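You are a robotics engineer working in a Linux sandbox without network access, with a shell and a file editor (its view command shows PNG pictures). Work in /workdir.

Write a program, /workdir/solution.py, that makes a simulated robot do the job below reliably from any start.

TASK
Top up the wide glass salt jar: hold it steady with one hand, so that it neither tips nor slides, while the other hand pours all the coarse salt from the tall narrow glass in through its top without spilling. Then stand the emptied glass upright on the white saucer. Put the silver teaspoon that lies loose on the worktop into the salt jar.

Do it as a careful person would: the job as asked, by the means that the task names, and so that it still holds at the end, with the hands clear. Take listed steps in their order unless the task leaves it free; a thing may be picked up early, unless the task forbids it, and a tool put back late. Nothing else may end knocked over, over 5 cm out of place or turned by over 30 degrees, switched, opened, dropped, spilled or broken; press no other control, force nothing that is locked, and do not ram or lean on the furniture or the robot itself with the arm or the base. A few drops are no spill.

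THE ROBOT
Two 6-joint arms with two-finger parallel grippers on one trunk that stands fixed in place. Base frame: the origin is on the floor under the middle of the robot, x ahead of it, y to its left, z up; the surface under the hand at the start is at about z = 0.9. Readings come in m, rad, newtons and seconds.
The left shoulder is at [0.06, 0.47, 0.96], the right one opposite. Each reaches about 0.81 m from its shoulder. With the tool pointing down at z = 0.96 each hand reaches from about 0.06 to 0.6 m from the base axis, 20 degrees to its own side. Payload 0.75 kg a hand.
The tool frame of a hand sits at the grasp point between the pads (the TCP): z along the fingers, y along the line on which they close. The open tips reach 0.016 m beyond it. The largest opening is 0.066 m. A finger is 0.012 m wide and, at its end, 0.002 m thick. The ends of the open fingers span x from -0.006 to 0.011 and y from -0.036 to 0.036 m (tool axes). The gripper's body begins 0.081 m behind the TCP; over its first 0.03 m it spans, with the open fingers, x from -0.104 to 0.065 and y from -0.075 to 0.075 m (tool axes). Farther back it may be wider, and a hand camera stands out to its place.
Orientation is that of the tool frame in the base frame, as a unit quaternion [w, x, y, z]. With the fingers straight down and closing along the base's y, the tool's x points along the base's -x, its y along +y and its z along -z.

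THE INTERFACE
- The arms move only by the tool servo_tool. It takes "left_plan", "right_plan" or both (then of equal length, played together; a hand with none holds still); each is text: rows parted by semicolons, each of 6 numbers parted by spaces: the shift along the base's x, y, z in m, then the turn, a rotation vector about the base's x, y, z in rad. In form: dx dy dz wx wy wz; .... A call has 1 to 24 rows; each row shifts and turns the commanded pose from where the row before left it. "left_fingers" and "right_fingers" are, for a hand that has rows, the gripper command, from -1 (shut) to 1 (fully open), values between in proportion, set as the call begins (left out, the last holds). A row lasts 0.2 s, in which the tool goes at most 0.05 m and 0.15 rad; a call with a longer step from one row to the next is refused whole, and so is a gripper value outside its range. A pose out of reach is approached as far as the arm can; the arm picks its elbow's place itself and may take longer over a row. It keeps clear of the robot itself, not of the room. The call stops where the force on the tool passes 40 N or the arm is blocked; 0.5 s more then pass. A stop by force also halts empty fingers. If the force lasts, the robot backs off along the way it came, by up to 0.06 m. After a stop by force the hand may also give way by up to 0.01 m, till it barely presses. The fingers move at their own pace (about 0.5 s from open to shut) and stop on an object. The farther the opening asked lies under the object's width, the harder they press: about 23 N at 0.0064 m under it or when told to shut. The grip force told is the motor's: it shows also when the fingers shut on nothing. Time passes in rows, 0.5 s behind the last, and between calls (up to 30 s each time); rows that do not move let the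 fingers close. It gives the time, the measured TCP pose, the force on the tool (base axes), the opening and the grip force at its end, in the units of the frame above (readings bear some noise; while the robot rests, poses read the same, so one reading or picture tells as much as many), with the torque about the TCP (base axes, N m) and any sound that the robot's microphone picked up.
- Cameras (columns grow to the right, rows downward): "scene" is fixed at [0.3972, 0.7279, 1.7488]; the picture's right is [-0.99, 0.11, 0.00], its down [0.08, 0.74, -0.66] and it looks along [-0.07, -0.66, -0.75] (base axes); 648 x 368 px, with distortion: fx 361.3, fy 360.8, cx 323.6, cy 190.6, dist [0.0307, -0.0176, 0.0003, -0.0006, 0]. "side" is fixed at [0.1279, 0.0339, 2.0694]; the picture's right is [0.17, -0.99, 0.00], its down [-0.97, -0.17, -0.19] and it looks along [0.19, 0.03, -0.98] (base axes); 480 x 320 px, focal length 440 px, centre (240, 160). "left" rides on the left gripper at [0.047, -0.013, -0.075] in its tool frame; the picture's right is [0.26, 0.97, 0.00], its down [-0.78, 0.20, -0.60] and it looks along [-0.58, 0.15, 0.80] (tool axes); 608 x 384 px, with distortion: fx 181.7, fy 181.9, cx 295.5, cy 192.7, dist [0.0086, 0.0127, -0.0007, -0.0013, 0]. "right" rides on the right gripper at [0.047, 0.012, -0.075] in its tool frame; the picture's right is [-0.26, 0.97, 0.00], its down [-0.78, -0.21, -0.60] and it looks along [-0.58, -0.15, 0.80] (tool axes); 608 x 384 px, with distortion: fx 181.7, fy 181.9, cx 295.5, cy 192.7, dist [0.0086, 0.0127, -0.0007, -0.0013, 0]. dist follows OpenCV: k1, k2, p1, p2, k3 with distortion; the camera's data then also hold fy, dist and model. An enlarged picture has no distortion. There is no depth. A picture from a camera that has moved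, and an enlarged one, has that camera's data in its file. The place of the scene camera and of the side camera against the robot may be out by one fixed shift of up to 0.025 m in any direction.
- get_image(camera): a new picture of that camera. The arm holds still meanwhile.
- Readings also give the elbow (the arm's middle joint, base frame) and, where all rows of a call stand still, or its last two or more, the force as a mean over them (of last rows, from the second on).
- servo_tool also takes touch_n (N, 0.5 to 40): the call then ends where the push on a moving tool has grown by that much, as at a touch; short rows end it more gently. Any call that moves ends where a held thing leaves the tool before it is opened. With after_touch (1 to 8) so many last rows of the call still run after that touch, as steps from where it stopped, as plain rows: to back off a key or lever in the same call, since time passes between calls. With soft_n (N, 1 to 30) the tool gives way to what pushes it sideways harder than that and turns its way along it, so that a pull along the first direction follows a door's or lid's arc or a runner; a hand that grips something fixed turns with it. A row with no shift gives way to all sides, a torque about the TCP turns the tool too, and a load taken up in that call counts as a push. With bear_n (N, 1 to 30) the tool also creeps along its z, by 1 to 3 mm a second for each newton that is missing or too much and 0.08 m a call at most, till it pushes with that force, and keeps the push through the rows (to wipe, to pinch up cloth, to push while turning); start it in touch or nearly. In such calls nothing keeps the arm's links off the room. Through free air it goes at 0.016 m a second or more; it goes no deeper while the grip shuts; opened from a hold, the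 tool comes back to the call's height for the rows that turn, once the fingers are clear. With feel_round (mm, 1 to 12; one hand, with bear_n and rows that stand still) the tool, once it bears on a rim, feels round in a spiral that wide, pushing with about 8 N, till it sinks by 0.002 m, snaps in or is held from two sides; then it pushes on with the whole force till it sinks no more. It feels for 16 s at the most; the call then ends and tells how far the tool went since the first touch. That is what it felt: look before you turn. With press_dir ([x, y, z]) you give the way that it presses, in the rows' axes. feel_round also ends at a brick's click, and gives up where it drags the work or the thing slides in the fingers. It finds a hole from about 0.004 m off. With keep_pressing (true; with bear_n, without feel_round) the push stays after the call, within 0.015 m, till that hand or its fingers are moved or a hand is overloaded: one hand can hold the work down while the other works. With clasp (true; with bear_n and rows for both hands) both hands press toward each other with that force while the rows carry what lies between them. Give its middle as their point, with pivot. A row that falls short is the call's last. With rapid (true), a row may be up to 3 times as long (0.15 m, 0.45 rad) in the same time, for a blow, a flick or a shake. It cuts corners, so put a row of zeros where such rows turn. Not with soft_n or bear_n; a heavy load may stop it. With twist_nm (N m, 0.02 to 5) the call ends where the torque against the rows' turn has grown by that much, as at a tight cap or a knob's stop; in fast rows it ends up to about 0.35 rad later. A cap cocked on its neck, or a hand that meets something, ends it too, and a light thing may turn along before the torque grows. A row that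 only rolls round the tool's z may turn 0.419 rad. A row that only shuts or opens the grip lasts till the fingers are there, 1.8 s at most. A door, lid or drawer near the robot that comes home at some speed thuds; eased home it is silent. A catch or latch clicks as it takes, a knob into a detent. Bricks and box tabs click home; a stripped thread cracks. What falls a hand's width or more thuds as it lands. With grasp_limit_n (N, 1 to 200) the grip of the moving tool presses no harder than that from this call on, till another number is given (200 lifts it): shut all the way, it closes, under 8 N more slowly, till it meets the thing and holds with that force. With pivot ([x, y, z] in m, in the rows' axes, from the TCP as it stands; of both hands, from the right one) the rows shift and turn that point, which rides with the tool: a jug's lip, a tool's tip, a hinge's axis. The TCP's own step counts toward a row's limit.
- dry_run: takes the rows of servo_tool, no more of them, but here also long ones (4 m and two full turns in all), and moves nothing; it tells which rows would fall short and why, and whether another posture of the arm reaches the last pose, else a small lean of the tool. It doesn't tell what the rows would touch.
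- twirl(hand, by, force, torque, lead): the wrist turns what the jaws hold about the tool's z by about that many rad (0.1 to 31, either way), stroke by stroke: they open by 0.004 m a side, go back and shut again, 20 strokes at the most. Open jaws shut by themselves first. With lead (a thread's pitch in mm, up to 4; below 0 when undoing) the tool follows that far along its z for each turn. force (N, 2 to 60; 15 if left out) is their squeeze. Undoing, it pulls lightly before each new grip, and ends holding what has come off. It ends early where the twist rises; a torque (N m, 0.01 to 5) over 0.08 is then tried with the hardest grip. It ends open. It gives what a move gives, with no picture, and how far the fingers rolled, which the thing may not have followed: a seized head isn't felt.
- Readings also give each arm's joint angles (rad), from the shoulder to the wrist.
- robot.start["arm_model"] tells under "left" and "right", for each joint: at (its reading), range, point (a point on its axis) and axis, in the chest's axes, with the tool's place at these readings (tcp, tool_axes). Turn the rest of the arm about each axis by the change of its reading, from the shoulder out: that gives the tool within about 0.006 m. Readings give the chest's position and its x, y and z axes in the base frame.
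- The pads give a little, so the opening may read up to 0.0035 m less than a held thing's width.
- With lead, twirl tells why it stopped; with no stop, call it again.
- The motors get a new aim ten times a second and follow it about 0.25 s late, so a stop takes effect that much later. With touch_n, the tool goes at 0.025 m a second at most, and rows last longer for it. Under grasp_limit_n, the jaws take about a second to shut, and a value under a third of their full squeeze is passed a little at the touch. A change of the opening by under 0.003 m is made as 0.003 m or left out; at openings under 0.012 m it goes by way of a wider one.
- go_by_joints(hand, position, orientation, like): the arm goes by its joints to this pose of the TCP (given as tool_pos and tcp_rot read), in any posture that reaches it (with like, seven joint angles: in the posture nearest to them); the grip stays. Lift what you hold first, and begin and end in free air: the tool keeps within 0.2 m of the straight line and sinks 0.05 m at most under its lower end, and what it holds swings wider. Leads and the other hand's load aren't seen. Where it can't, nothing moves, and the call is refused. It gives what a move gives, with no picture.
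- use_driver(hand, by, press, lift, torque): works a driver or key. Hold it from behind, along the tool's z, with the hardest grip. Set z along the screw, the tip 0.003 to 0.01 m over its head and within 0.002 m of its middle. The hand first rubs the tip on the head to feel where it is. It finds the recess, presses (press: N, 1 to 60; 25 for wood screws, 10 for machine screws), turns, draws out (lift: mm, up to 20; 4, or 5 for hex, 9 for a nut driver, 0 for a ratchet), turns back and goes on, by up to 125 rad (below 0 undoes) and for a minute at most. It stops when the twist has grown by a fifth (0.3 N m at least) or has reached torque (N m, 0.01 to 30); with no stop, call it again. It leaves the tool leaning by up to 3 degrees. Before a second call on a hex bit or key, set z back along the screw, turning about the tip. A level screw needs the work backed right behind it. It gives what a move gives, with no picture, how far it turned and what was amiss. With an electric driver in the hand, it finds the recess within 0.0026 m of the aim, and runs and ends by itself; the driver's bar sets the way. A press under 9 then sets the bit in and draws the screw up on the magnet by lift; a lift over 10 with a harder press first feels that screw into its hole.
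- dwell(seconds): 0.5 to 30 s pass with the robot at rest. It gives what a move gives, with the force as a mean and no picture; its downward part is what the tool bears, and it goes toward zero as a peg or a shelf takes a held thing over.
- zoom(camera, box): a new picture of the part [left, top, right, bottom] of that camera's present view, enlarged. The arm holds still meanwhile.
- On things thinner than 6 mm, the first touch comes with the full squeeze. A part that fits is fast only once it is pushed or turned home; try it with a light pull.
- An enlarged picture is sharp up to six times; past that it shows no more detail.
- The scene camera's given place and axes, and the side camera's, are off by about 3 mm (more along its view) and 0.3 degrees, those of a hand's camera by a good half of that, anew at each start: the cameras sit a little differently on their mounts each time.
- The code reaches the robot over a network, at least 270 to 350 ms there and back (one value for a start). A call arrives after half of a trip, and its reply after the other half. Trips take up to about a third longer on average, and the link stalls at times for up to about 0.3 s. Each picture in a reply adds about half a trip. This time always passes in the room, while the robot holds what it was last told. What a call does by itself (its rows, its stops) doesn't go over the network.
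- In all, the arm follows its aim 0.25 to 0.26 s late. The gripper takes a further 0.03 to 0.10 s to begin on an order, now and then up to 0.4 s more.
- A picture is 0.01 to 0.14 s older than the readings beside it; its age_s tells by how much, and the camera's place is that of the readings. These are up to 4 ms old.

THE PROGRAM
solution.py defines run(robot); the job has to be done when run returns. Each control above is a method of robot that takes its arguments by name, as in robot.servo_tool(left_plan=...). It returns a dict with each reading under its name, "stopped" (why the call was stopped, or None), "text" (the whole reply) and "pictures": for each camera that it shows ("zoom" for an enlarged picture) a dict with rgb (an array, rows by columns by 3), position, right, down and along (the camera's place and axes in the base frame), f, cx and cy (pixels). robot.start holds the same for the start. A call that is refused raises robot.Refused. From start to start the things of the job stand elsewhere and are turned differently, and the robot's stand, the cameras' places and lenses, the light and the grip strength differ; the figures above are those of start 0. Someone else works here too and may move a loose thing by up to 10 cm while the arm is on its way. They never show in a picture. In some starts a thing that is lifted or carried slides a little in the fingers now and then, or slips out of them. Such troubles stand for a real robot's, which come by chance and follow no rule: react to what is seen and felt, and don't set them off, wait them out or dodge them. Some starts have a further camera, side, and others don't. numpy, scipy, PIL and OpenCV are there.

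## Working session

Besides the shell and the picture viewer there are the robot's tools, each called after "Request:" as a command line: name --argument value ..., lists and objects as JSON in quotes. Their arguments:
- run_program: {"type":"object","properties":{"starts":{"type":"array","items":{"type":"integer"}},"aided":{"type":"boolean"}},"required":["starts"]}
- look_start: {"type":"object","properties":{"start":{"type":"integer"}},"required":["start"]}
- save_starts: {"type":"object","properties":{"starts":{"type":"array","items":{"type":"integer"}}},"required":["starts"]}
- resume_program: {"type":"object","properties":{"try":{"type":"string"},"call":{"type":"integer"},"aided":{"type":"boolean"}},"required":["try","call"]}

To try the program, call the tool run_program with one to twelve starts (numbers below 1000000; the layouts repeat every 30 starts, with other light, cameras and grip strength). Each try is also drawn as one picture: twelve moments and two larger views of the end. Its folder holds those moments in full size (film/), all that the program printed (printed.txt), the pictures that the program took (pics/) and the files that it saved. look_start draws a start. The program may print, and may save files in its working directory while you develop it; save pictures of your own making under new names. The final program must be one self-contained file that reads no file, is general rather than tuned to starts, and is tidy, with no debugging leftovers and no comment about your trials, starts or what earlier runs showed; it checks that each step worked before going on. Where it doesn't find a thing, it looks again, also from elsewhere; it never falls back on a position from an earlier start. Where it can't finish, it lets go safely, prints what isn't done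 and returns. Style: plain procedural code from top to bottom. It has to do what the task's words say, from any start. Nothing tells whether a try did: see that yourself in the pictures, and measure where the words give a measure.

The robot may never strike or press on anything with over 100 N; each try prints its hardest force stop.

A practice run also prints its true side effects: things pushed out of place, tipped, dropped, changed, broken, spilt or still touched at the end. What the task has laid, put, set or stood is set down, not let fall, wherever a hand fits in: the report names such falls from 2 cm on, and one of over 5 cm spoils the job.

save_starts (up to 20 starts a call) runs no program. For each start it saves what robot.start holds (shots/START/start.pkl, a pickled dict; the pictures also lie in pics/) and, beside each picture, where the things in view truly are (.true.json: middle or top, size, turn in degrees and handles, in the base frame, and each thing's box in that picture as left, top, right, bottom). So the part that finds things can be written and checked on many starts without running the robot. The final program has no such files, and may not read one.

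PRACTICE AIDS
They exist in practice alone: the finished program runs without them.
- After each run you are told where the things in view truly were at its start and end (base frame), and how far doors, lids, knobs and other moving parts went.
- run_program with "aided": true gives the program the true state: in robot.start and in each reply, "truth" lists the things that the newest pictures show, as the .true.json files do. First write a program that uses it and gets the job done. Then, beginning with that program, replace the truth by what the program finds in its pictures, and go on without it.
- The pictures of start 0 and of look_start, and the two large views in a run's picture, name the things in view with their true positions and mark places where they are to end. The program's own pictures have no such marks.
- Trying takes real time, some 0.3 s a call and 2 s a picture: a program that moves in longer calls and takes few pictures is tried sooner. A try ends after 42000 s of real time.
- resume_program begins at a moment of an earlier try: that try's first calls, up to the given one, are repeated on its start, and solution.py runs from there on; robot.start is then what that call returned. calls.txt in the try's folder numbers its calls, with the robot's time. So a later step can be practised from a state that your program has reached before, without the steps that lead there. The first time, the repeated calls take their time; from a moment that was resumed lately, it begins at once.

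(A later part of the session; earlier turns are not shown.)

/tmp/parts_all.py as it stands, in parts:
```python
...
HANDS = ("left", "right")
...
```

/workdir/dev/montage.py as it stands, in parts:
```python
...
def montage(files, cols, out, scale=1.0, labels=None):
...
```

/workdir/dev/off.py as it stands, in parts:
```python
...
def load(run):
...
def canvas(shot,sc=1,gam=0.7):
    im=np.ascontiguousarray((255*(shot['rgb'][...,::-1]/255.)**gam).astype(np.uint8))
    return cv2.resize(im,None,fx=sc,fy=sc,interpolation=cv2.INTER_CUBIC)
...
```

```bash
cd /workdir; cat parts/70_see* parts/75_survey*
```

```text
# ---------------------------------------------------------------- finding things by their outlines

# Round things: radius and height of the lower and of the upper edge.
PROFILES = {"jar": (0.0605, 0.002, JAR_RADIUS, 0.118), "glass": (GLASS_FOOT, 0, 0.0305, GLASS_HEIGHT),
            "saucer": (SAUCER_RADIUS, 0.012, SAUCER_RADIUS, SAUCER_HEIGHT)}
# One side of the spoon, from the handle's end to the bowl's tip: the edge's place, and its slope outward.
SPOON_EDGE = np.array([[-0.0675, 0, 0.003, 180], [-0.064, 0.005, 0.003, 120], [-0.055, 0.0068, 0.003, 90],
                       [-0.04, 0.006, 0.004, 90], [-0.025, 0.005, 0.004, 90], [-0.01, 0.0042, 0.004, 90],
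                       [0.005, 0.0035, 0.005, 90], [0.017, 0.0032, 0.006, 90], [0.029, 0.009, 0.008, 135],
                       [0.036, 0.013, 0.008, 110], [0.045, 0.014, 0.008, 88], [0.054, 0.0122, 0.008, 70],
                       [0.062, 0.008, 0.008, 50], [0.0675, 0, 0.008, 0]]) * [1, 1, 1, DEG]


def outline(name, eye, grow):
    """Points in order round a thing's outline, grown by `grow`, as seen from `eye`; all in the thing's frame."""
    if name == "spoon":
        side = SPOON_EDGE[:, :3] + grow * heading_vector(SPOON_EDGE[:, 3])
        side[:, 1] = np.maximum(side[:, 1], 0)
        return np.vstack([side, side[-2:0:-1] * [1, -1, 1]])
    foot, low, rim, high = PROFILES[name]
    edge = np.arccos(np.minimum(rim / np.hypot(eye[..., :1], eye[..., 1:2]), 1))
    near, up = np.linspace(-1, 1, 11), np.linspace(0, 1, 10)[1:-1]
    top = np.where(eye[..., 2:] > high, np.pi + (np.pi - edge) * np.linspace(-1, 1, 17), edge * np.linspace(1, -1, 17))
    azimuth = np.concatenate([edge * near, edge + 0 * up, top, -edge + 0 * up], -1) + np.arctan2(eye[..., 1:2], eye[..., :1])
    share = np.r_[0 * near, up, np.ones(17), up[::-1]][:, None]
    return ((foot + grow + share * (rim - foot)) * heading_vector(azimuth)
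            + (low + share * (high - low) + (2 * share - 1) * grow / 2) * UP)


def eye_of(camera, poses):
    """The camera's place in the frame of each pose."""
    return np.einsum("...i,...ij->...j", camera[0] - poses[0], poses[1])


def visible_part(world, shot, name):
    """Mask of the pixels of a shot that show neither an arm nor a standing thing other than this one."""
    if "open" not in shot:
        shot["open"] = open_view(world, shot)
    mask, camera = shot["open"].copy(), camera_pose(world, shot)
    for other in {"jar", "glass"} & set(world["things"]) - {name}:
        pose = world["things"][other]
        pixels = to_pixels(shot, camera, carry_points(pose, outline(other, eye_of(camera, pose), 0.002)))
        if pixels.min() > -1e3:
            cv2.fillConvexPoly(mask, np.rint(pixels).astype(np.int32), 0)
    return mask


def outline_fit(world, shots, name, poses, reach):
    """For each pose, how clearly the shots show the thing lighter than its surroundings: up to 1."""
    total, seen = 0, 0.25
    for shot in shots:
        camera, visible = camera_pose(world, shot), visible_part(world, shot, name)
        blur = 0.45 * reach * shot["focal"][0] / max(np.linalg.norm(poses[0].mean(0) - camera[0]), 0.08)
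        light = cv2.GaussianBlur(shot["light"] + 8 * (name == "glass") * shot["green"], (0, 0), max(blur, 0.4))
        inner, outer = (carry_points(poses, outline(name, eye_of(camera, poses), grow)).astype(np.float32)
                        for grow in (-reach, reach))
        rays = outer - camera[0].astype(np.float32)
        behind = camera[0][:2] + rays[..., :2] * (TOP - camera[0][2]) / np.minimum(rays[..., 2:], -1e-3)
        rays /= np.linalg.norm(rays, axis=-1, keepdims=True)
        weight = np.linalg.norm(np.roll(rays, 1, -2) - np.roll(rays, -1, -2), axis=-1)
        weight *= np.where((np.abs(behind - [0.48, 0]) < [0.26, 0.5]).all(-1), 1, 0.3) / weight.sum(-1, keepdims=True)
        inner, outer = to_pixels(shot, camera, inner), to_pixels(shot, camera, outer)
        weight *= sample(visible, inner) * sample(visible, outer)
        total = total + (weight * np.tanh((sample(light, inner) - sample(light, outer)) / 0.5)).sum(-1)
        seen = seen + weight.sum(-1)
    return total / seen


def glass_fit(world, shot, poses, reach):
    """For each pose, how clearly a close shot shows the glass's green outline and its rim: up to 1."""
    camera, reach = camera_pose(world, shot), max(reach, 0.0022)
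    eye = eye_of(camera, poses)
    image = cv2.GaussianBlur(np.dstack([shot["light"] / 0.08, shot["green"] / 0.012]), (0, 0),
                             2 * reach * shot["focal"][0])

    def beside(loop, side):
        """Lightness and greenness outside (1), on (0) or inside (-1) a closed line."""
        normal = np.cross(np.roll(loop, 1, -2) - np.roll(loop, -1, -2), loop - eye[..., None, :])
        points = loop + side * reach * normal / (np.linalg.norm(normal, axis=-1, keepdims=True) + 1e-9)
        return sample(image, to_pixels(shot, camera, carry_points(poses, points).astype(np.float32)))

    inside, outside = (beside(outline("glass", eye, -0.0015), side)[..., 1] for side in (-1, 1))
    wall = np.tanh(inside - outside) * (inside != 0) * (outside != 0)
    rim = 0.0295 * heading_vector(np.arange(32) * 2 * np.pi / 32) + 0.1235 * UP
    ridge = np.maximum(np.tanh(beside(rim, 0) - np.maximum(beside(rim, -1), beside(rim, 1))), -0.2)
    return 0.55 * np.average(wall, -1, np.repeat([1, 0.3, 1], [19, 17, 8])) + ridge.mean(-2) @ [0.2, 0.25]


def standing(settings, height=TOP):
    """Poses of things that stand or lie at (x, y, heading)."""
    return settings * [1, 1, 0] + height * UP, about(2, settings[..., 2])


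def heading_of(axes):
    return np.arctan2(axes[1, 0], axes[0, 0])


def refine(score, setting, steps):
    """Climb to the best setting within about three `steps`; return it with its score."""
    grid = combinations(*[step * np.arange(-2, 3) if step else [0] for step in steps])
    for scale in (1, 0.5, 0.25, 0.1):
        settings = setting + scale * grid
        setting = settings[score(settings, max(scale * steps[0], 0.001)).argmax()]
    return setting, score(setting[None], 0.003)[0]


def best_of(score, settings, steps, reach):
    """Refine the best few settings that lie apart; return the winner with its score."""
    scores, found = score(settings, reach), []
    for _ in range(4):
        best = settings[scores.argmax()]
        found.append(refine(score, best, steps))
        scores[(np.abs(settings - best) <= 6 * np.array(steps)).all(1)] = -1
    return max(found, key=lambda result: result[1])


def search(world, shots, name, low, high):
    """The best fitting (x, y, heading) of a thing in a rectangle of the worktop, and its fit."""
    def fit(settings, reach):
        return outline_fit(world, shots, name, standing(settings), reach)

    def lone_fit(settings, reach):
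        """A light strip that runs on beyond either end is no spoon."""
        along = 0.11 * heading_vector(settings[:, 2])
        return fit(settings, reach) - np.maximum(np.maximum(fit(settings + along, reach), fit(settings - along, reach)), 0)

    spoon = name == "spoon"
    settings = combinations(*(np.arange(a, b, 0.01) for a, b in zip(low, high)), np.arange(30 if spoon else 1) * 12 * DEG)
    for other in set(TUBES) & set(world["things"]) - {name}:
        if {name, other} != {"glass", "saucer"}:
            apart = np.linalg.norm(settings[:, :2] - world["things"][other][0][:2], axis=1)
            settings = settings[apart > TUBES[other][1] + TUBES.get(name, (0, 0))[1] - 0.015]
    rough = np.concatenate([fit(part, 0.008) for part in np.array_split(settings, len(settings) // 8000 + 1)])
    return best_of(lone_fit if spoon else fit, settings[rough.argsort()[-1500:]], [0.004, 0.004, 0.08 * spoon], 0.008)


# ---------------------------------------------------------------- looking round

# Where the left hand looks at the worktop from (position; heading, pitch, roll); the right one mirrors it.
VIEWPOINTS = (((0.26, 0.08, 1.14), (25, 20, -160)), ((0.28, -0.03, 1.12), (-40, 20, 135)),
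              ((0.29, -0.07, 1.13), (-95, 20, -30)), ((0.27, 0.02, 1.11), (-115, 65, -165)),
              ((0.47, 0.42, 1.12), (-95, 45, -10)))
LOOKOUTS = (((0.25, 0.36, 1.13), (0, 85, 0)), ((0.28, 0.1, 1.13), (-40, 85, 0)), ((0.45, 0.26, 1.13), (-70, 80, 0)))
WATCHING = ((0.42, 0.2, 1.12), (-95, 70, 0))
PARKED = ((0.07, 0.21, 1.07), (-88, 65, 0))
FOUND, SEEN = 0.48, 0.3                     # least fit of an outline: in a search, and in one close look


def go_to_viewpoint(robot, world, hand, viewpoint):
    mirror = 1 if hand == "left" else -1
    axes = tool_axes(*(np.array(viewpoint[1]) * [mirror, 1, mirror] * DEG))
    return travel(robot, world, hand, (np.array(viewpoint[0]) * [1, mirror, 1], axes))


def snap(robot, world, camera):
    return make_shot(world, camera, robot.get_image(camera=camera)["pictures"][camera])


def zoom_on(robot, world, camera, points):
    """An enlarged shot by a fixed camera that takes in these points; None if they are out of its view."""
    whole = world["overview"][camera]
    pixels = to_pixels(whole, camera_pose(world, whole), np.asarray(points))
    size = whole["light"].shape[::-1]
    low, high = np.clip(pixels.min(0), 0, size), np.clip(pixels.max(0), 0, size)
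    if (high - low).min() >= 12:
        box = [int(value) for value in np.r_[low, high]]
        return make_shot(world, camera, robot.zoom(camera=camera, box=box)["pictures"]["zoom"])


def picture_worktop(robot, world):
    """Shots of the worktop in strips, by each fixed camera."""
    strips = [combinations([0.24, 0.72], [y - 0.18, y + 0.18], [TOP]) for y in (-0.34, 0.02, 0.38)]
    return {camera: [shot for shot in (zoom_on(robot, world, camera, strip) for strip in strips) if shot]
            for camera in world["overview"]}


def tour(robot, world, viewpoints):
    """Shots by one hand after the other; both end parked."""
    shots = []
    for hand in HANDS:
        shots += [snap(robot, world, hand) for viewpoint in viewpoints if go_to_viewpoint(robot, world, hand, viewpoint)]
        go_to_viewpoint(robot, world, hand, PARKED)
    return shots


def find_things(world, shots):
    """Search the whole worktop for the loose things; those that don't show are dropped from the list."""
    names = [name for name in ("saucer", "jar", "glass", "spoon") if name in world["loose"]]
    for name in names:
        world["things"].pop(name, None)
    for name in names:
        setting, fit = search(world, shots, name, (0.22, -0.52), (0.72, 0.54))
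        if fit > FOUND:
            world["things"][name] = standing(setting)


def survey(robot, world):
    """Picture the worktop with every camera, calibrate arms and cameras by that, and find the things."""
    shots = tour(robot, world, VIEWPOINTS + (LOOKOUTS if world["survey"] else ()))
    world["survey"], world["tied"] = picture_worktop(robot, world), []
    calibrate(world, shots + (world["survey"]["scene"] if len(world["survey"]) > 1 else []), (44, 10, 4))
    if any(sum(bool(shot["ties"]) for shot in shots if shot["camera"] == hand) < 3 for hand in HANDS):
        return False
    shots += sum(world["survey"].values(), [])
    find_things(world, shots)
    if not world["loose"] <= set(world["things"]):
        return False
    map_clutter(world, shots)
    return True


def has_moved(before, after):
    return np.linalg.norm((after[0] - before[0])[:2]) > 0.012 or after[1][:, 0] @ before[1][:, 0] < 0.98


def shows(world, shots, name):
    """Whether shots show a thing in the place where it is taken to be."""
    place, axes = world["things"][name]
    return outline_fit(world, shots, name, (place[None], axes[None]), 0.004)[0] > FOUND


def look_round(robot, world, hands=()):
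    """Look whether the loose things are still in their places, and follow those that were moved."""
    corners = np.vstack([thing + combinations([-0.16, 0.16], [-0.16, 0.16], [0, 0.12])
                         for thing, _ in world["things"].values()])
    shots = [snap(robot, world, hand) for hand in hands]
    shots += [shot for shot in (zoom_on(robot, world, camera, corners) for camera in world["overview"]) if shot]
    for name in sorted(world["loose"] & set(world["things"])):
        if not shows(world, shots, name):
            place, axes = world["things"][name]
            setting, fit = search(world, shots, name, place[:2] - 0.13, place[:2] + 0.13)
            if fit > FOUND:
                world["things"][name] = standing(setting) if name == "spoon" else (standing(setting)[0], axes)
    return shots


def still_there(robot, world, name):
    """Look round with all cameras; True if they show this thing where it was."""
    before = world["things"][name]
    return shows(world, look_round(robot, world, HANDS), name) and not has_moved(before, world["things"][name])


def close_look(world, shot, name):
    """Set a thing's place by a hand's camera alone, which is free of the arm's errors; False if it isn't there."""
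    place, axes = world["things"][name]

    def fit(settings, reach):
        poses = standing(settings, place[2])
        return glass_fit(world, shot, poses, reach) if name == "glass" else outline_fit(world, [shot], name, poses, reach)

    nearby = np.arange(-0.012, 0.0121, 0.002)
    setting, score = best_of(fit, combinations(place[0] + nearby, place[1] + nearby, [heading_of(axes)]),
                             [0.001, 0.001, 0.03 * (name == "spoon")], 0.004)
    if score > SEEN:
        world["things"][name] = standing(setting, place[2])
    return score > SEEN
```

```bash
cd /workdir; cat parts/50_room* parts/60_plan*
```

```text
# ---------------------------------------------------------------- room for the arms

JAR_RADIUS, JAR_HEIGHT, JAR_WALL = 0.063, 0.119, 0.005
GLASS_RADIUS, GLASS_FOOT, GLASS_HEIGHT = 0.031, 0.026, 0.125
SAUCER_RADIUS, SAUCER_HEIGHT, SAUCER_WELL = 0.062, 0.014, 0.0065
SPOON_LENGTH = 0.135
OPEN = 0.066
CLUTTER_HEIGHT = 0.15                       # assumed at most for whatever else stands on the worktop
HEADROOM = 0.5                              # under the wall cupboards
STRETCHED = 0.8                             # with a straighter elbow the joints' friction reads as a large force
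VOXEL = 0.01
SPACE = np.stack(np.meshgrid(np.arange(0.14, 0.82, VOXEL), np.arange(-0.62, 0.68, VOXEL),
                             TOP + np.arange(0.01, 0.3, VOXEL), indexing="ij"), -1)

# Standing things as tubes: inner radius, outer radius, height.
TUBES = {"jar": (JAR_RADIUS - JAR_WALL, JAR_RADIUS, JAR_HEIGHT), "glass": (0, GLASS_RADIUS, GLASS_HEIGHT),
         "saucer": (0, SAUCER_RADIUS, SAUCER_HEIGHT)}

# Bodies as balls (x, y, z, radius) in the tool's frame; a finger's y counts from its pad.
FINGER = np.array([[0.002, 0.003, 0.011, 0.005], [-0.005, 0.005, 0, 0.006], [0.007, 0.005, 0, 0.006],
                   [-0.010, 0.008, -0.015, 0.008], [0.009, 0.008, -0.015, 0.008],
                   [-0.014, 0.011, -0.030, 0.011], [0.009, 0.011, -0.030, 0.011],
                   [-0.019, 0.014, -0.048, 0.014], [0.011, 0.014, -0.048, 0.014], [-0.005, 0.012, -0.068, 0.02]])
PALM = np.array([[-0.005, y, -0.088, 0.022] for y in np.linspace(-0.06, 0.06, 5)]
                + [[0.048, 0, -0.084, 0.021], [0.025, 0, -0.1, 0.02], [-0.01, 0, -0.116, 0.035],
                   [-0.055, 0, -0.12, 0.025], [-0.086, 0, -0.114, 0.032],
                   [0, 0, -0.155, 0.035], [0, 0, -0.2, 0.04]])
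NO_LOAD = np.zeros((0, 4))


def carry_points(pose, points):
    """Points given in the frame of each pose, in the frame that the poses are given in."""
    return pose[0][..., None, :] + points @ np.swapaxes(pose[1], -1, -2)


def arm_balls(arm, joints, opening, load=NO_LOAD):
    """Centres and radii of the balls that make up an arm: first the fingers, then its load."""
    elbow, wrist, tcp, axes = forward(arm, joints)
    finger = FINGER + [0, opening / 2, 0, 0]
    rigid = np.vstack([finger, finger * [1, -1, 1, 1], load, PALM])
    links = [start[..., None, :] + np.linspace(0, 0.8, 5)[:, None] * (end - start)[..., None, :]
             for start, end in ((elbow, wrist), (elbow, arm["shoulder"]))]
    return (np.concatenate([carry_points((tcp, axes), rigid[:, :3])] + links, -2).astype(np.float32),
            np.r_[rigid[:, 3], [0.045] * 10].astype(np.float32))


def open_view(world, shot):
    """Mask of the pixels of a shot that no arm hides."""
    rows, columns = shot["light"].shape
    grid = np.stack(np.meshgrid(np.arange(0, columns, 4), np.arange(0, rows, 4)), -1).astype(np.float32) + 1.5
    rays = pixel_rays(shot, grid)
    place, axes = camera_pose(world, shot)
    hidden = np.zeros(grid.shape[:2], bool)
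    for hand in HANDS:
        joints = shot["joints"][hand] + world["calibration"][OFFSETS[hand]]
        centres, radii = arm_balls(world["arm"][hand], joints, shot["opening"][hand])
        if hand == shot["camera"]:
            centres, radii = centres[:2 * len(FINGER)], radii[:2 * len(FINGER)] + 0.001
        else:
            radii = radii + 0.012
        local = (centres - place) @ axes
        hidden |= (rays @ local.T > np.sqrt(np.maximum((local**2).sum(1) - radii**2, 0))).any(-1)
    mask = cv2.resize((~hidden).astype(np.float32), (columns, rows), interpolation=cv2.INTER_LINEAR)
    return np.pad(mask[2:-2, 2:-2], 2)


def clutter_distances(occupied):
    occupied = occupied & (SPACE[..., 2] < TOP + CLUTTER_HEIGHT) & (SPACE[..., 0] > 0.28)
    return (ndimage.distance_transform_edt(~occupied) * VOXEL).astype(np.float32)


def map_clutter(world, shots):
    """Whatever else stands about: the space through which no shot sees bare worktop or a thing of the job."""
    occupied = np.ones(SPACE.shape[:3], bool)
    for shot in shots:
        eye = camera_pose(world, shot)[0]
        known = (np.isfinite(plan_view(world, shot)[1]) | (PLAN[..., 0] < 0.3)).astype(np.uint8)
        for name, (thing, _) in world["things"].items():
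            _, radius, top = TUBES.get(name, (0, SPOON_LENGTH / 2, 0))
            for height in np.linspace(0, top, 8):
                spread = (eye[2] - TOP) / (eye[2] - TOP - height)
                centre = (eye + spread * (thing - eye) - PLAN[0, 0])[1::-1] / CELL
                cv2.circle(known, np.rint(centre).astype(int), int((spread * radius + 0.015) / CELL), 1, -1)
        known = cv2.morphologyEx(known, cv2.MORPH_CLOSE, np.ones((11, 11), np.uint8))
        landing = eye + (SPACE - eye) * (eye[2] - TOP) / np.maximum(eye[2] - SPACE[..., 2:], 1e-3)
        occupied &= sample(known, ((landing - PLAN[0, 0])[..., 1::-1] / CELL).astype(np.float32)) == 0
    world["clutter"] = clutter_distances(occupied)


def ball_gaps(centres, others, other_radii):
    """Distance from each centre to the nearest of some other balls."""
    gaps = np.full(centres.shape[:-1], np.inf, np.float32)
    for radius in np.unique(other_radii):
        nearest = cKDTree(others[..., other_radii == radius, :].reshape(-1, 3))
        gaps = np.minimum(gaps, nearest.query(centres, distance_upper_bound=0.15)[0] - radius)
    return gaps


def clearance(world, hand, joints, opening, load=NO_LOAD, touching=(), other=None):
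    """Least gap between an arm and the room.  Fingers and load may come near what is named in `touching`.

    The other arm counts where it is now, unless `other` gives its balls.
    """
    centres, radii = arm_balls(world["arm"][hand], joints, opening, load)
    x, y, height = centres[..., 0], centres[..., 1], centres[..., 2] - TOP
    voxels = np.clip(np.rint((centres - SPACE[0, 0, 0]) / VOXEL), 0, np.array(SPACE.shape[:3]) - 1).astype(int)
    gaps = {"worktop": height,
            "cupboards": np.maximum(HEADROOM - height, 0.5 - x),
            "clutter": world["clutter"][voxels[..., 0], voxels[..., 1], voxels[..., 2]]}
    for name, (inner, outer, top) in TUBES.items():
        if name in world["things"]:
            foot = world["things"][name][0]
            apart = np.hypot(x - foot[0], y - foot[1])
            gaps[name] = np.hypot(np.maximum(np.maximum(apart - outer, inner - apart), 0),
                                  np.maximum(centres[..., 2] - foot[2] - top, 0))
    if other is None:
        twin = HANDS[1 - HANDS.index(hand)]
        other = arm_balls(world["arm"][twin], true_joints(world, twin), world["opening"][twin], world["load"][twin])
    gaps["arm"] = ball_gaps(centres, *other) - 0.008
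    for name in touching:
        if name in gaps:
            gaps[name][..., :2 * len(FINGER) + len(load)] = 1
    return (np.min(list(gaps.values()), 0) - radii).min(-1)


def strain(world, hand, joints):
    """Cost of postures: below 1 while well away from joint limits, full stretch and a straight wrist."""
    arm = world["arm"][hand]
    spare = np.minimum(joints - arm["range"][:, 0], arm["range"][:, 1] - joints).min(-1)
    flexed = joints[..., 2] - arm["bend"]
    return (np.exp((0.18 - spare) / 0.04) + np.exp((0.38 - flexed) / 0.07) + 4 * np.maximum(STRETCHED - flexed, 0)
            + np.exp((0.3 - joints[..., 4]) / 0.06))


def effort(world, hand, joints, opening, margin=0.008, **details):
    """Cost of postures from strain and from gaps narrower than `margin`; large where out of reach."""
    cost = np.full(joints.shape[:-1], 1e4)
    fair = strain(world, hand, joints) < 1e3
    if fair.any():
        tight = (margin - clearance(world, hand, joints[fair], opening, **details)) / (0.5 * margin)
        cost[fair] = strain(world, hand, joints[fair]) + np.where(tight < 3, np.exp(np.minimum(tight, 3)), 7 * tight)
    return cost


# ---------------------------------------------------------------- planning the pour

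SIDE_GRASPS = ((6 * DEG, 0.077), (12 * DEG, 0.067), (18 * DEG, 0.057), (24 * DEG, 0.051))  # tool's pitch and height
GRASP_AHEAD = 0.004                         # the glass's axis lies this far beyond the TCP
STAND_OFF = 0.08                            # a hand pauses this far before what it takes
RIM_OPENING = 0.034
PINCH_RADIUS = 0.0565                       # fingers that shut here leave the jar in its place
HEADINGS = np.arange(-90, 150, 7.5) * DEG
NOBODY = (np.full((1, 3), 9.0), np.zeros(1))

# The pour: tilt of the glass, its lip's distance before the jar's axis and height over the jar's rim.
POUR = np.array([[1, 0.095, 0.032], [20, 0.078, 0.047], [40, 0.05, 0.056], [55, 0.033, 0.053], [70, 0.027, 0.042],
                 [85, 0.025, 0.03], [100, 0.024, 0.02], [115, 0.022, 0.016], [130, 0.02, 0.018],
                 [141, 0.02, 0.02], [151, 0.02, 0.022]]) * [DEG, 1, 1]


def side_grip(pitch, height):
    """Pose of the glass's foot in the frame of a tool that has taken it from the side."""
    axes = tool_axes(0.0, pitch)
    return -height * axes[2] + [0, 0, GRASP_AHEAD], axes.T


def glass_balls(grip):
    rings = [np.c_[(radius - size) * heading_vector(np.arange(count) * 2 * np.pi / count) + height * UP, [size] * count]
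             for radius, height, size, count in ((GLASS_FOOT, 0.006, 0.008, 6), (0.028, 0.035, 0.028, 1),
                                                 (0.029, 0.07, 0.029, 1), (0.03, 0.096, 0.03, 1),
                                                 (GLASS_RADIUS, 0.119, 0.008, 8))]
    balls = np.vstack(rings)
    return np.c_[carry_points(grip, balls[:, :3]), balls[:, 3]]


def tool_for(grip, place, axes):
    """The tool pose that brings a gripped thing to this pose."""
    tool = axes @ grip[1].T
    return place - tool @ grip[0], tool


def backed_off(pose, distance):
    distance = np.asarray(distance)[..., None]
    position = pose[0] - distance * pose[1][..., 2]
    return position, np.broadcast_to(pose[1], position.shape + (3,))


def pour_poses(jar, heading, side, dip, short):
    """Poses of the glass as it rolls to one side about an axis that dips below `heading`.

    The lip keeps `short` of the jar's middle, on the hand's side, which saves reach.
    """
    tilt, back, rise = POUR.T[:, :, None]
    roll = side * np.arccos((np.cos(tilt[:, 0]) - np.sin(dip)**2) / np.cos(dip)**2)
    axes = about(2, heading) @ about(1, dip) @ about(0, roll) @ about(1, -dip)
    mouth = axes[..., 2]
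    toward = mouth * [1, 1, 0] / np.sin(tilt)
    lip = jar - back * toward + short[..., None] * (0.4 * toward - heading_vector(heading)) + (JAR_HEIGHT + rise) * UP
    return lip - GLASS_RADIUS * (np.cos(tilt) * toward - np.sin(tilt) * UP) - GLASS_HEIGHT * mouth, axes


def posture_distance(one, other):
    return np.nan_to_num((((one - other) * [1, 1, 1, 0.6, 0.5, 0.3])**2).sum(-1), nan=1e4)


def without(world, name):
    return {**world, "things": {key: thing for key, thing in world["things"].items() if key != name}}


def side_approaches(world, grip, foot):
    """Cost and posture, for each of HEADINGS, of the open right hand round a glass that stands at `foot`."""
    pose = tool_for(grip, foot, about(2, HEADINGS))
    joints = inverse(world["arm"]["right"], *backed_off(pose, np.linspace(0, STAND_OFF, 4)[:, None]))
    cost = effort(without(world, "glass"), "right", joints, OPEN, other=NOBODY).max(0)
    return cost + 3 * posture_distance(joints[0], joints[-1]), joints[0]


def pour_options(world, grip, other=NOBODY):
    """Ways to pour with this grip, with their cost, the later way to the saucer included."""
    ways = combinations(HEADINGS, [-1, 1], np.array([-8, 0, 7, 13]) * DEG, [0, 0.014, 0.026])
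    poses = pour_poses(world["things"]["jar"][0], *ways.T[:, :, None])
    joints = inverse(world["arm"]["right"], *tool_for(grip, *poses))
    cost = effort(without(world, "glass"), "right", joints, 2 * GLASS_FOOT, load=glass_balls(grip), other=other).max(1)
    cost += posture_distance(joints[:, 1:], joints[:, :-1]).sum(1) + (ways[:, 3] / 0.015)**2 + 1e4 * ~unbroken(joints)
    standing, at_saucer = side_approaches(world, grip, world["things"]["saucer"][0] + SAUCER_WELL * UP)
    cost += (standing + 0.2 * posture_distance(joints[:, :1], at_saucer)).min(1)
    return ways, joints, cost


def off_rim(pose, share=1):
    """The pose from which the hand comes down on the jar's rim, or a share of the way to it."""
    return pose[0] + share * 0.027 * (UP - pose[1][..., 2]), pose[1]


def rim_holds(world):
    """Left-hand poses that pinch the jar's rim: azimuth on the rim, pose, and the way in as postures."""
    azimuth, sense, pitch, roll = combinations(np.arange(24) * 15 * DEG, [-1, 1],
                                               np.array([35, 45, 60, 75, 90]) * DEG, [0, np.pi]).T
    heading = azimuth + sense * np.pi / 2
    position = (world["things"]["jar"][0] + (JAR_HEIGHT - 0.004) * UP + PINCH_RADIUS * heading_vector(azimuth)
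                + 0.008 * np.cos(pitch)[:, None] * heading_vector(heading))
    axes = tool_axes(heading, pitch, roll)
    joints = inverse(world["arm"]["left"], *off_rim((position, axes), np.array([0, 0.5, 1])[:, None, None]))
    cost = effort(world, "left", joints, 0.03, touching=["jar"], other=NOBODY).max(0) + np.cos(pitch)**2
    good = cost < 10
    return position[good], axes[good], joints[:, good], cost[good]


def choose_pour(world, options):
    """Of several ways to pour, the best one that leaves room for a hand on the rim."""
    position, axes, joints, hold_cost = rim_holds(world)
    centres, radii = arm_balls(world["arm"]["left"], joints[0], 0.01)
    best = None
    for option in sorted(options, key=lambda option: option["cost"])[:60]:
        if option["cost"] > 30 or not len(position):
            break
        swept = arm_balls(world["arm"]["right"], option["postures"], OPEN, glass_balls(option["grip"]))
        gap = (ball_gaps(centres, *swept) - radii).min(-1)
        cost = option["cost"] + hold_cost + np.exp((0.02 - gap) / 0.008)
        if cost.min() < (best["cost"] if best else 30):
            best = {**option, "cost": cost.min(), "hold": (position[cost.argmin()], axes[cost.argmin()])}
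    return best


def plan_hold(world):
    """The best pour with the glass as it is gripped, together with a hold of the jar; or None."""
    grip, now = world["grip"]["right"], true_joints(world, "right")
    return choose_pour(world, [{"cost": cost + 0.3 * posture_distance(joints[0], now), "grip": grip, "postures": joints}
                               for _, joints, cost in zip(*pour_options(world, grip))])


def plan_grasp(world):
    """The best grasp of the glass that also allows a pour and a hold of the jar; or None."""
    options = []
    for pitch, height in SIDE_GRASPS:
        grip = side_grip(pitch, height)
        taking, at_glass = side_approaches(world, grip, world["things"]["glass"][0])
        for _, joints, cost in zip(*pour_options(world, grip)):
            total = cost + taking + 0.3 * posture_distance(joints[0], at_glass) - 5 * (pitch - 24 * DEG)
            options.append({"cost": total.min(), "grip": grip, "heading": HEADINGS[total.argmin()], "postures": joints})
    return choose_pour(world, options)


def plan_regrasp(world):
    """The best grasp of the emptied glass with which it can be stood on the saucer; or None."""
    options = []
    for pitch, height in SIDE_GRASPS:
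        grip = side_grip(pitch, height)
        taking, _ = side_approaches(world, grip, world["things"]["glass"][0])
        placing, _ = side_approaches(world, grip, world["things"]["saucer"][0] + SAUCER_WELL * UP)
        options.append({"cost": taking.min() + placing.min(), "grip": grip, "heading": HEADINGS[taking.argmin()]})
    return min((option for option in options if option["cost"] < 30), key=lambda option: option["cost"], default=None)


def plan_pour(world, stage=None):
    """The best way to pour and its postures; or None.  With `stage`, one that goes on from the present posture."""
    ways, joints, cost = pour_options(world, world["grip"]["right"], None)
    apart = posture_distance(joints[:, stage or 0], true_joints(world, "right"))
    cost += 0.3 * apart if stage is None else np.where(apart < 0.1, 30 * apart, 1e4)
    if cost.min() < 40:
        return ways[cost.argmin()], joints[cost.argmin()]
```

```bash
cd /workdir; cat parts/20_kin* parts/30_cam*
```

```text
# ---------------------------------------------------------------- arm geometry

def about(axis, angle):
    """Rotation matrices about the coordinate axis 0, 1 or 2."""
    angle = np.asarray(angle, float)
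    i, j = (axis + 1) % 3, (axis + 2) % 3
    turn = np.zeros(angle.shape + (3, 3))
    turn[..., axis, axis] = 1
    turn[..., i, i] = turn[..., j, j] = np.cos(angle)
    turn[..., j, i] = np.sin(angle)
    turn[..., i, j] = -np.sin(angle)
    return turn


def from_rotvec(vector):
    return Rotation.from_rotvec(vector).as_matrix()


def to_rotvec(turn):
    return Rotation.from_matrix(turn).as_rotvec()


def heading_vector(angle):
    return np.stack([np.cos(angle), np.sin(angle), np.zeros_like(angle)], -1)


def combinations(*choices):
    """One row for each way of taking a value from every list."""
    return np.stack(np.meshgrid(*choices), -1).reshape(-1, len(choices))


def tool_axes(heading, pitch, roll=0.0):
    """Axes of a tool that points along `heading`, `pitch` below the level."""
    return about(2, heading) @ about(1, np.pi / 2 + pitch) @ about(2, roll)


def read_arm(start, hand):
    """Link lengths, joint senses and ranges of one arm, from the robot's own model."""
    model = start["arm_model"][hand]
    used = [i for i, (low, high) in enumerate(model["range"]) if high > low]
    point = np.array(model["point"])[used] + start["chest position"]
    tcp = np.array(model["tcp"]) + start["chest position"]
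    upper, fore = point[2] - point[1], point[4] - point[2]
    sense = np.ones(6)
    sense[[0, 3, 5]] = np.sign(model["axis"][0][2])
    return {"used": used, "sense": sense, "shoulder": point[1],
            "upper": np.linalg.norm(upper), "fore": np.linalg.norm(fore),
            "hand": np.linalg.norm(tcp - point[4]),
            "bend": np.arctan2(upper[0], upper[2]) - model["at"][1],
            "range": np.sort(np.array(model["range"])[used] * sense[:, None], axis=1)}


def forward(arm, joints):
    """Elbow, wrist, TCP and tool axes at these joint angles."""
    waist, shoulder, elbow, fore_roll, wrist_bend, roll = np.moveaxis(joints, -1, 0)
    base = about(2, waist)
    elbow_at = arm["shoulder"] + arm["upper"] * (base @ about(1, shoulder + arm["bend"]))[..., 2]
    forearm = base @ about(1, shoulder + elbow)
    wrist_at = elbow_at + arm["fore"] * forearm[..., 2]
    axes = forearm @ about(2, fore_roll) @ about(1, wrist_bend) @ about(2, roll)
    return elbow_at, wrist_at, wrist_at + arm["hand"] * axes[..., 2], axes


def inverse(arm, position, axes):
    """Joint angles (elbow up) for these poses; NaN where one is out of reach."""
    wrist = position - arm["hand"] * axes[..., 2] - arm["shoulder"]
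    upper, fore = arm["upper"], arm["fore"]
    span = np.linalg.norm(wrist, axis=-1)
    span = np.where((span < upper + fore) & (span > 0.05), span, np.nan)
    waist = np.arctan2(wrist[..., 1], wrist[..., 0])
    lean = np.arccos(wrist[..., 2] / span)
    shoulder = lean - np.arccos((upper**2 + span**2 - fore**2) / (2 * upper * span)) - arm["bend"]
    forearm = lean + np.arccos((fore**2 + span**2 - upper**2) / (2 * fore * span))
    rest = np.swapaxes(about(2, waist) @ about(1, forearm), -1, -2) @ axes
    return np.stack([waist, shoulder, forearm - shoulder,
                     np.arctan2(rest[..., 1, 2], rest[..., 0, 2]),
                     np.arccos(np.clip(rest[..., 2, 2], -1, 1)),
                     np.arctan2(rest[..., 2, 1], -rest[..., 2, 0])], -1)


# ---------------------------------------------------------------- cameras

# The calibration is one vector: for each arm its joints' offsets, for each camera the error
# of its mount (shift, turn), and the shift that the fixed cameras have in common.
OFFSETS = {"left": slice(0, 6), "right": slice(6, 12)}
MOUNTS = {"left": slice(12, 18), "right": slice(18, 24), "scene": slice(24, 30), "side": slice(30, 36)}
COMMON_SHIFT = slice(36, 39)
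CALIBRATION_SPREAD = np.r_[np.tile([0.01, 0.01, 0.01, 0.035, 0.035, 0.045], 2),
                           np.tile([0.002] * 3 + [0.003] * 3, 2),
                           np.tile([0.004] * 3 + [0.006] * 3, 2), [0.012] * 3]
GREENNESS = np.array([-0.7, 1, -0.3], np.float32)


def make_shot(world, camera, picture):
    """A picture with its camera's data and the robot's posture at that time."""
    left, _, right = np.linalg.svd(np.array([picture[k] for k in ("right", "down", "along")]).T)
    rgb = np.asarray(picture["rgb"], np.float32)
    return {"camera": camera, "light": np.log(rgb.mean(-1) + 12), "green": np.log(rgb + 30) @ GREENNESS,
            "place": np.array(picture["position"], float), "axes": left @ right,
            "focal": np.array([picture["f"], picture.get("fy", picture["f"])]),
            "centre": np.array([picture["cx"], picture["cy"]]) - 0.5,
            "dist": np.array(picture.get("dist", np.zeros(5)), float),
            "joints": dict(world["joints"]), "opening": dict(world["opening"])}


def camera_pose(world, shot, calibration=None):
    """Where the camera of a shot truly was."""
    calibration = world["calibration"] if calibration is None else calibration
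    camera = shot["camera"]
    shift, turn = np.split(calibration[MOUNTS[camera]], 2)
    if camera not in HANDS:
        return shot["place"] + shift + calibration[COMMON_SHIFT], from_rotvec(turn) @ shot["axes"]
    joints = shot["joints"][camera]
    _, _, tcp, axes = forward(world["arm"][camera], np.array([joints, joints + calibration[OFFSETS[camera]]]))
    return (tcp[1] + axes[1] @ (axes[0].T @ (shot["place"] - tcp[0]) + shift),
            axes[1] @ from_rotvec(turn) @ axes[0].T @ shot["axes"])


def to_pixels(shot, pose, points):
    """Pixels of points; far outside the picture for those behind or beside the camera."""
    local = (points - pose[0]) @ pose[1]
    ahead = np.hypot(local[..., 0], local[..., 1]) < 2.3 * local[..., 2]
    depth = np.where(ahead, local[..., 2], 1.0)
    x, y = local[..., 0] / depth, local[..., 1] / depth
    if shot["dist"].any():
        k1, k2, p1, p2, k3 = shot["dist"]
        r2 = x * x + y * y
        scale = 1 + r2 * (k1 + r2 * (k2 + r2 * k3))
        x, y = (x * scale + 2 * p1 * x * y + p2 * (r2 + 2 * x * x),
                y * scale + 2 * p2 * x * y + p1 * (r2 + 2 * y * y))
    pixels = np.stack([x, y], -1) * shot["focal"] + shot["centre"]
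    return np.where(ahead[..., None], pixels, -1e4).astype(np.float32)


def pixel_rays(shot, pixels):
    """Unit rays through pixels, in the camera's axes."""
    flat = cv2.undistortPoints(((pixels - shot["centre"]) / shot["focal"]).reshape(-1, 1, 2), np.eye(3), shot["dist"])
    rays = np.concatenate([flat.reshape(pixels.shape), np.ones(pixels.shape[:-1] + (1,))], -1)
    return rays / np.linalg.norm(rays, axis=-1, keepdims=True)


def sample(image, pixels):
    """The image's values at these pixels; 0 outside it."""
    flat = pixels.reshape(-1, 2)
    rows = np.pad(flat, ((0, -len(flat) % 1024), (0, 0))).reshape(-1, 1024, 2)
    values = cv2.remap(image, rows, None, cv2.INTER_LINEAR)
    return values.reshape((-1,) + image.shape[2:])[:len(flat)].reshape(pixels.shape[:-1] + image.shape[2:])


def on_level(pose, rays, height=TOP):
    """Where rays, given in the camera's axes, meet a level plane."""
    along = rays @ pose[1].T
    return pose[0] + along * ((height - pose[0][2]) / along[..., 2:])
```

```bash
cd /workdir/dev; cat est.py; cat ../montage.py; python3 - <<'E'
from off import *
L,world,shots=load('020_start12')
print([(i,s['camera'],s['zoomed']) for i,s in shots.items() if not isinstance(i,str) and i>110])
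print(shots[max(i for i in shots if not isinstance(i,str))]['truth']['glass'])
for h in HANDS: print(world['arm'][h]['range'])
E
```

```text
from off import *
def draw_est(world,shot,things,sc=1,gam=0.8):
    im=canvas(shot,sc,gam); pose=camera_pose(world,shot)
    for name,(p,R) in things.items():
        eye=(pose[0]-p)@R
        dots(im,shot,pose,carry_points((p,R),outline(name,eye,0)),(0,0,255),sc)
        if name=='jar': dots(im,shot,pose,np.vstack([ring(p,r,TOP+JAR_HEIGHT) for r in (0.063,0.058)]),(255,0,0),sc)
    for h in HANDS:
        _,_,p,R=forward(world['arm'][h],shot['joints'][h]+world['calibration'][OFFSETS[h]]); g=shot['opening'][h]/2+0.001
        dots(im,shot,pose,carry_points((p,R),np.array([[x,s*g,0.016] for x in (-0.004,0.007) for s in (-1,1)])),(0,255,0),sc)
    return im
def after(L,i):
    j=i+1
    while j<len(L)-1 and L[j][0]!='servo_tool': j+=1
    return L[j-1][3]['things'] if L[j-1][3] else {}
if __name__=='__main__':
    ims=[];lab=[]
    for spec in sys.argv[3:]:
        run,idx=spec.split(':'); L,world,shots=load(run)
        for i in map(int,idx.split(',')):
            ims.append(draw_est(world,shots[i],after(L,i),float(sys.argv[2]))); lab.append(i)
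    montage(ims,int(sys.argv[1]),'/workdir/v/m1.png',1,lab)
import sys, cv2, numpy as np
def montage(files, cols, out, scale=1.0, labels=None):
    ims=[cv2.imread(f) if isinstance(f,str) else f for f in files]
    h=max(i.shape[0] for i in ims); w=max(i.shape[1] for i in ims)
    rows=(len(ims)+cols-1)//cols
    M=np.zeros((rows*h,cols*w,3),np.uint8)
    for k,i in enumerate(ims):
        r,c=divmod(k,cols); M[r*h:r*h+i.shape[0],c*w:c*w+i.shape[1]]=i
        if labels: cv2.putText(M,str(labels[k]),(c*w+4,r*h+16),0,0.55,(0,255,255),2)
    if scale!=1: M=cv2.resize(M,None,fx=scale,fy=scale,interpolation=cv2.INTER_AREA if scale<1 else cv2.INTER_CUBIC)
    cv2.imwrite(out,M)
if __name__=='__main__':
    out=sys.argv[1]; cols=int(sys.argv[2]); sc=float(sys.argv[3]); fs=sys.argv[4:]
    montage(fs,cols,out,sc,[f[-28:] for f in fs])
[(114, 'right', False), (126, 'left', False), (127, 'right', False), (128, 'scene', True), (129, 'side', True), (138, 'right', False), (139, 'scene', True), (140, 'side', True), (149, 'left', False), (150, 'right', False), (151, 'scene', True), (152, 'side', True), (161, 'right', False), (162, 'scene', True), (163, 'side', True), (172, 'left', False), (173, 'right', False), (174, 'scene', True), (175, 'side', True), (180, 'left', False), (183, 'left', False), (186, 'left', False), (191, 'right', False), (194, 'right', False), (197, 'right', False), (200, 'scene', True), (201, 'scene', True), (202, 'scene', True), (203, 'side', True), (204, 'side', True), (205, 'side', True), (215, 'left', False), (216, 'right', False), (217, 'scene', True), (218, 'side', True), (220, 'left', False), (221, 'right', False), (222, 'scene', True), (223, 'side', True), (225, 'left', False), (226, 'right', False), (227, 'scene', True), (228, 'side', True), (231, 'left',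 False), (234, 'left', False), (237, 'left', False), (242, 'right', False), (245, 'right', False), (248, 'right', False), (251, 'scene', True), (252, 'scene', True), (253, 'scene', True), (254, 'side', True), (255, 'side', True), (256, 'side', True)]
{'name': 'beer glass', 'centre': [0.389, -0.054, 0.927], 'size': [0.062, 0.062, 0.125], 'yaw': -87.0, 'tilt': 89, 'foot_top_z': [0.886, 0.969]}
[[-3.05  3.05]
 [-1.82  1.22]
 [ 0.03  3.11]
 [-3.05  3.05]
 [-1.83  2.2 ]
 [-3.05  3.05]]
[[-3.05  3.05]
 [-1.82  1.22]
 [ 0.03  3.11]
 [-3.05  3.05]
 [-1.83  2.2 ]
 [-3.05  3.05]]
```

```bash
cd /workdir/dev; python3 - <<'E'
from off import *
L,world,shots=load('020_start12')
ims=[];lab=[]
for i in (127,128,129,191,194,186,200,201,203):
    im=canvas(shots[i],1,0.9); s=min(608/im.shape[1],384/im.shape[0]); print(i,im.shape)
    ims.append(cv2.resize(im,None,fx=s,fy=s,interpolation=cv2.INTER_AREA)); lab.append(i)
montage(ims,3,'/workdir/v/m1.png',1,lab)
E
```

```text
127 (384, 608, 3)
128 (372, 648, 3)
129 (320, 480, 3)
191 (384, 608, 3)
194 (384, 608, 3)
186 (384, 608, 3)
200 (372, 648, 3)
201 (372, 648, 3)
203 (320, 480, 3)
```

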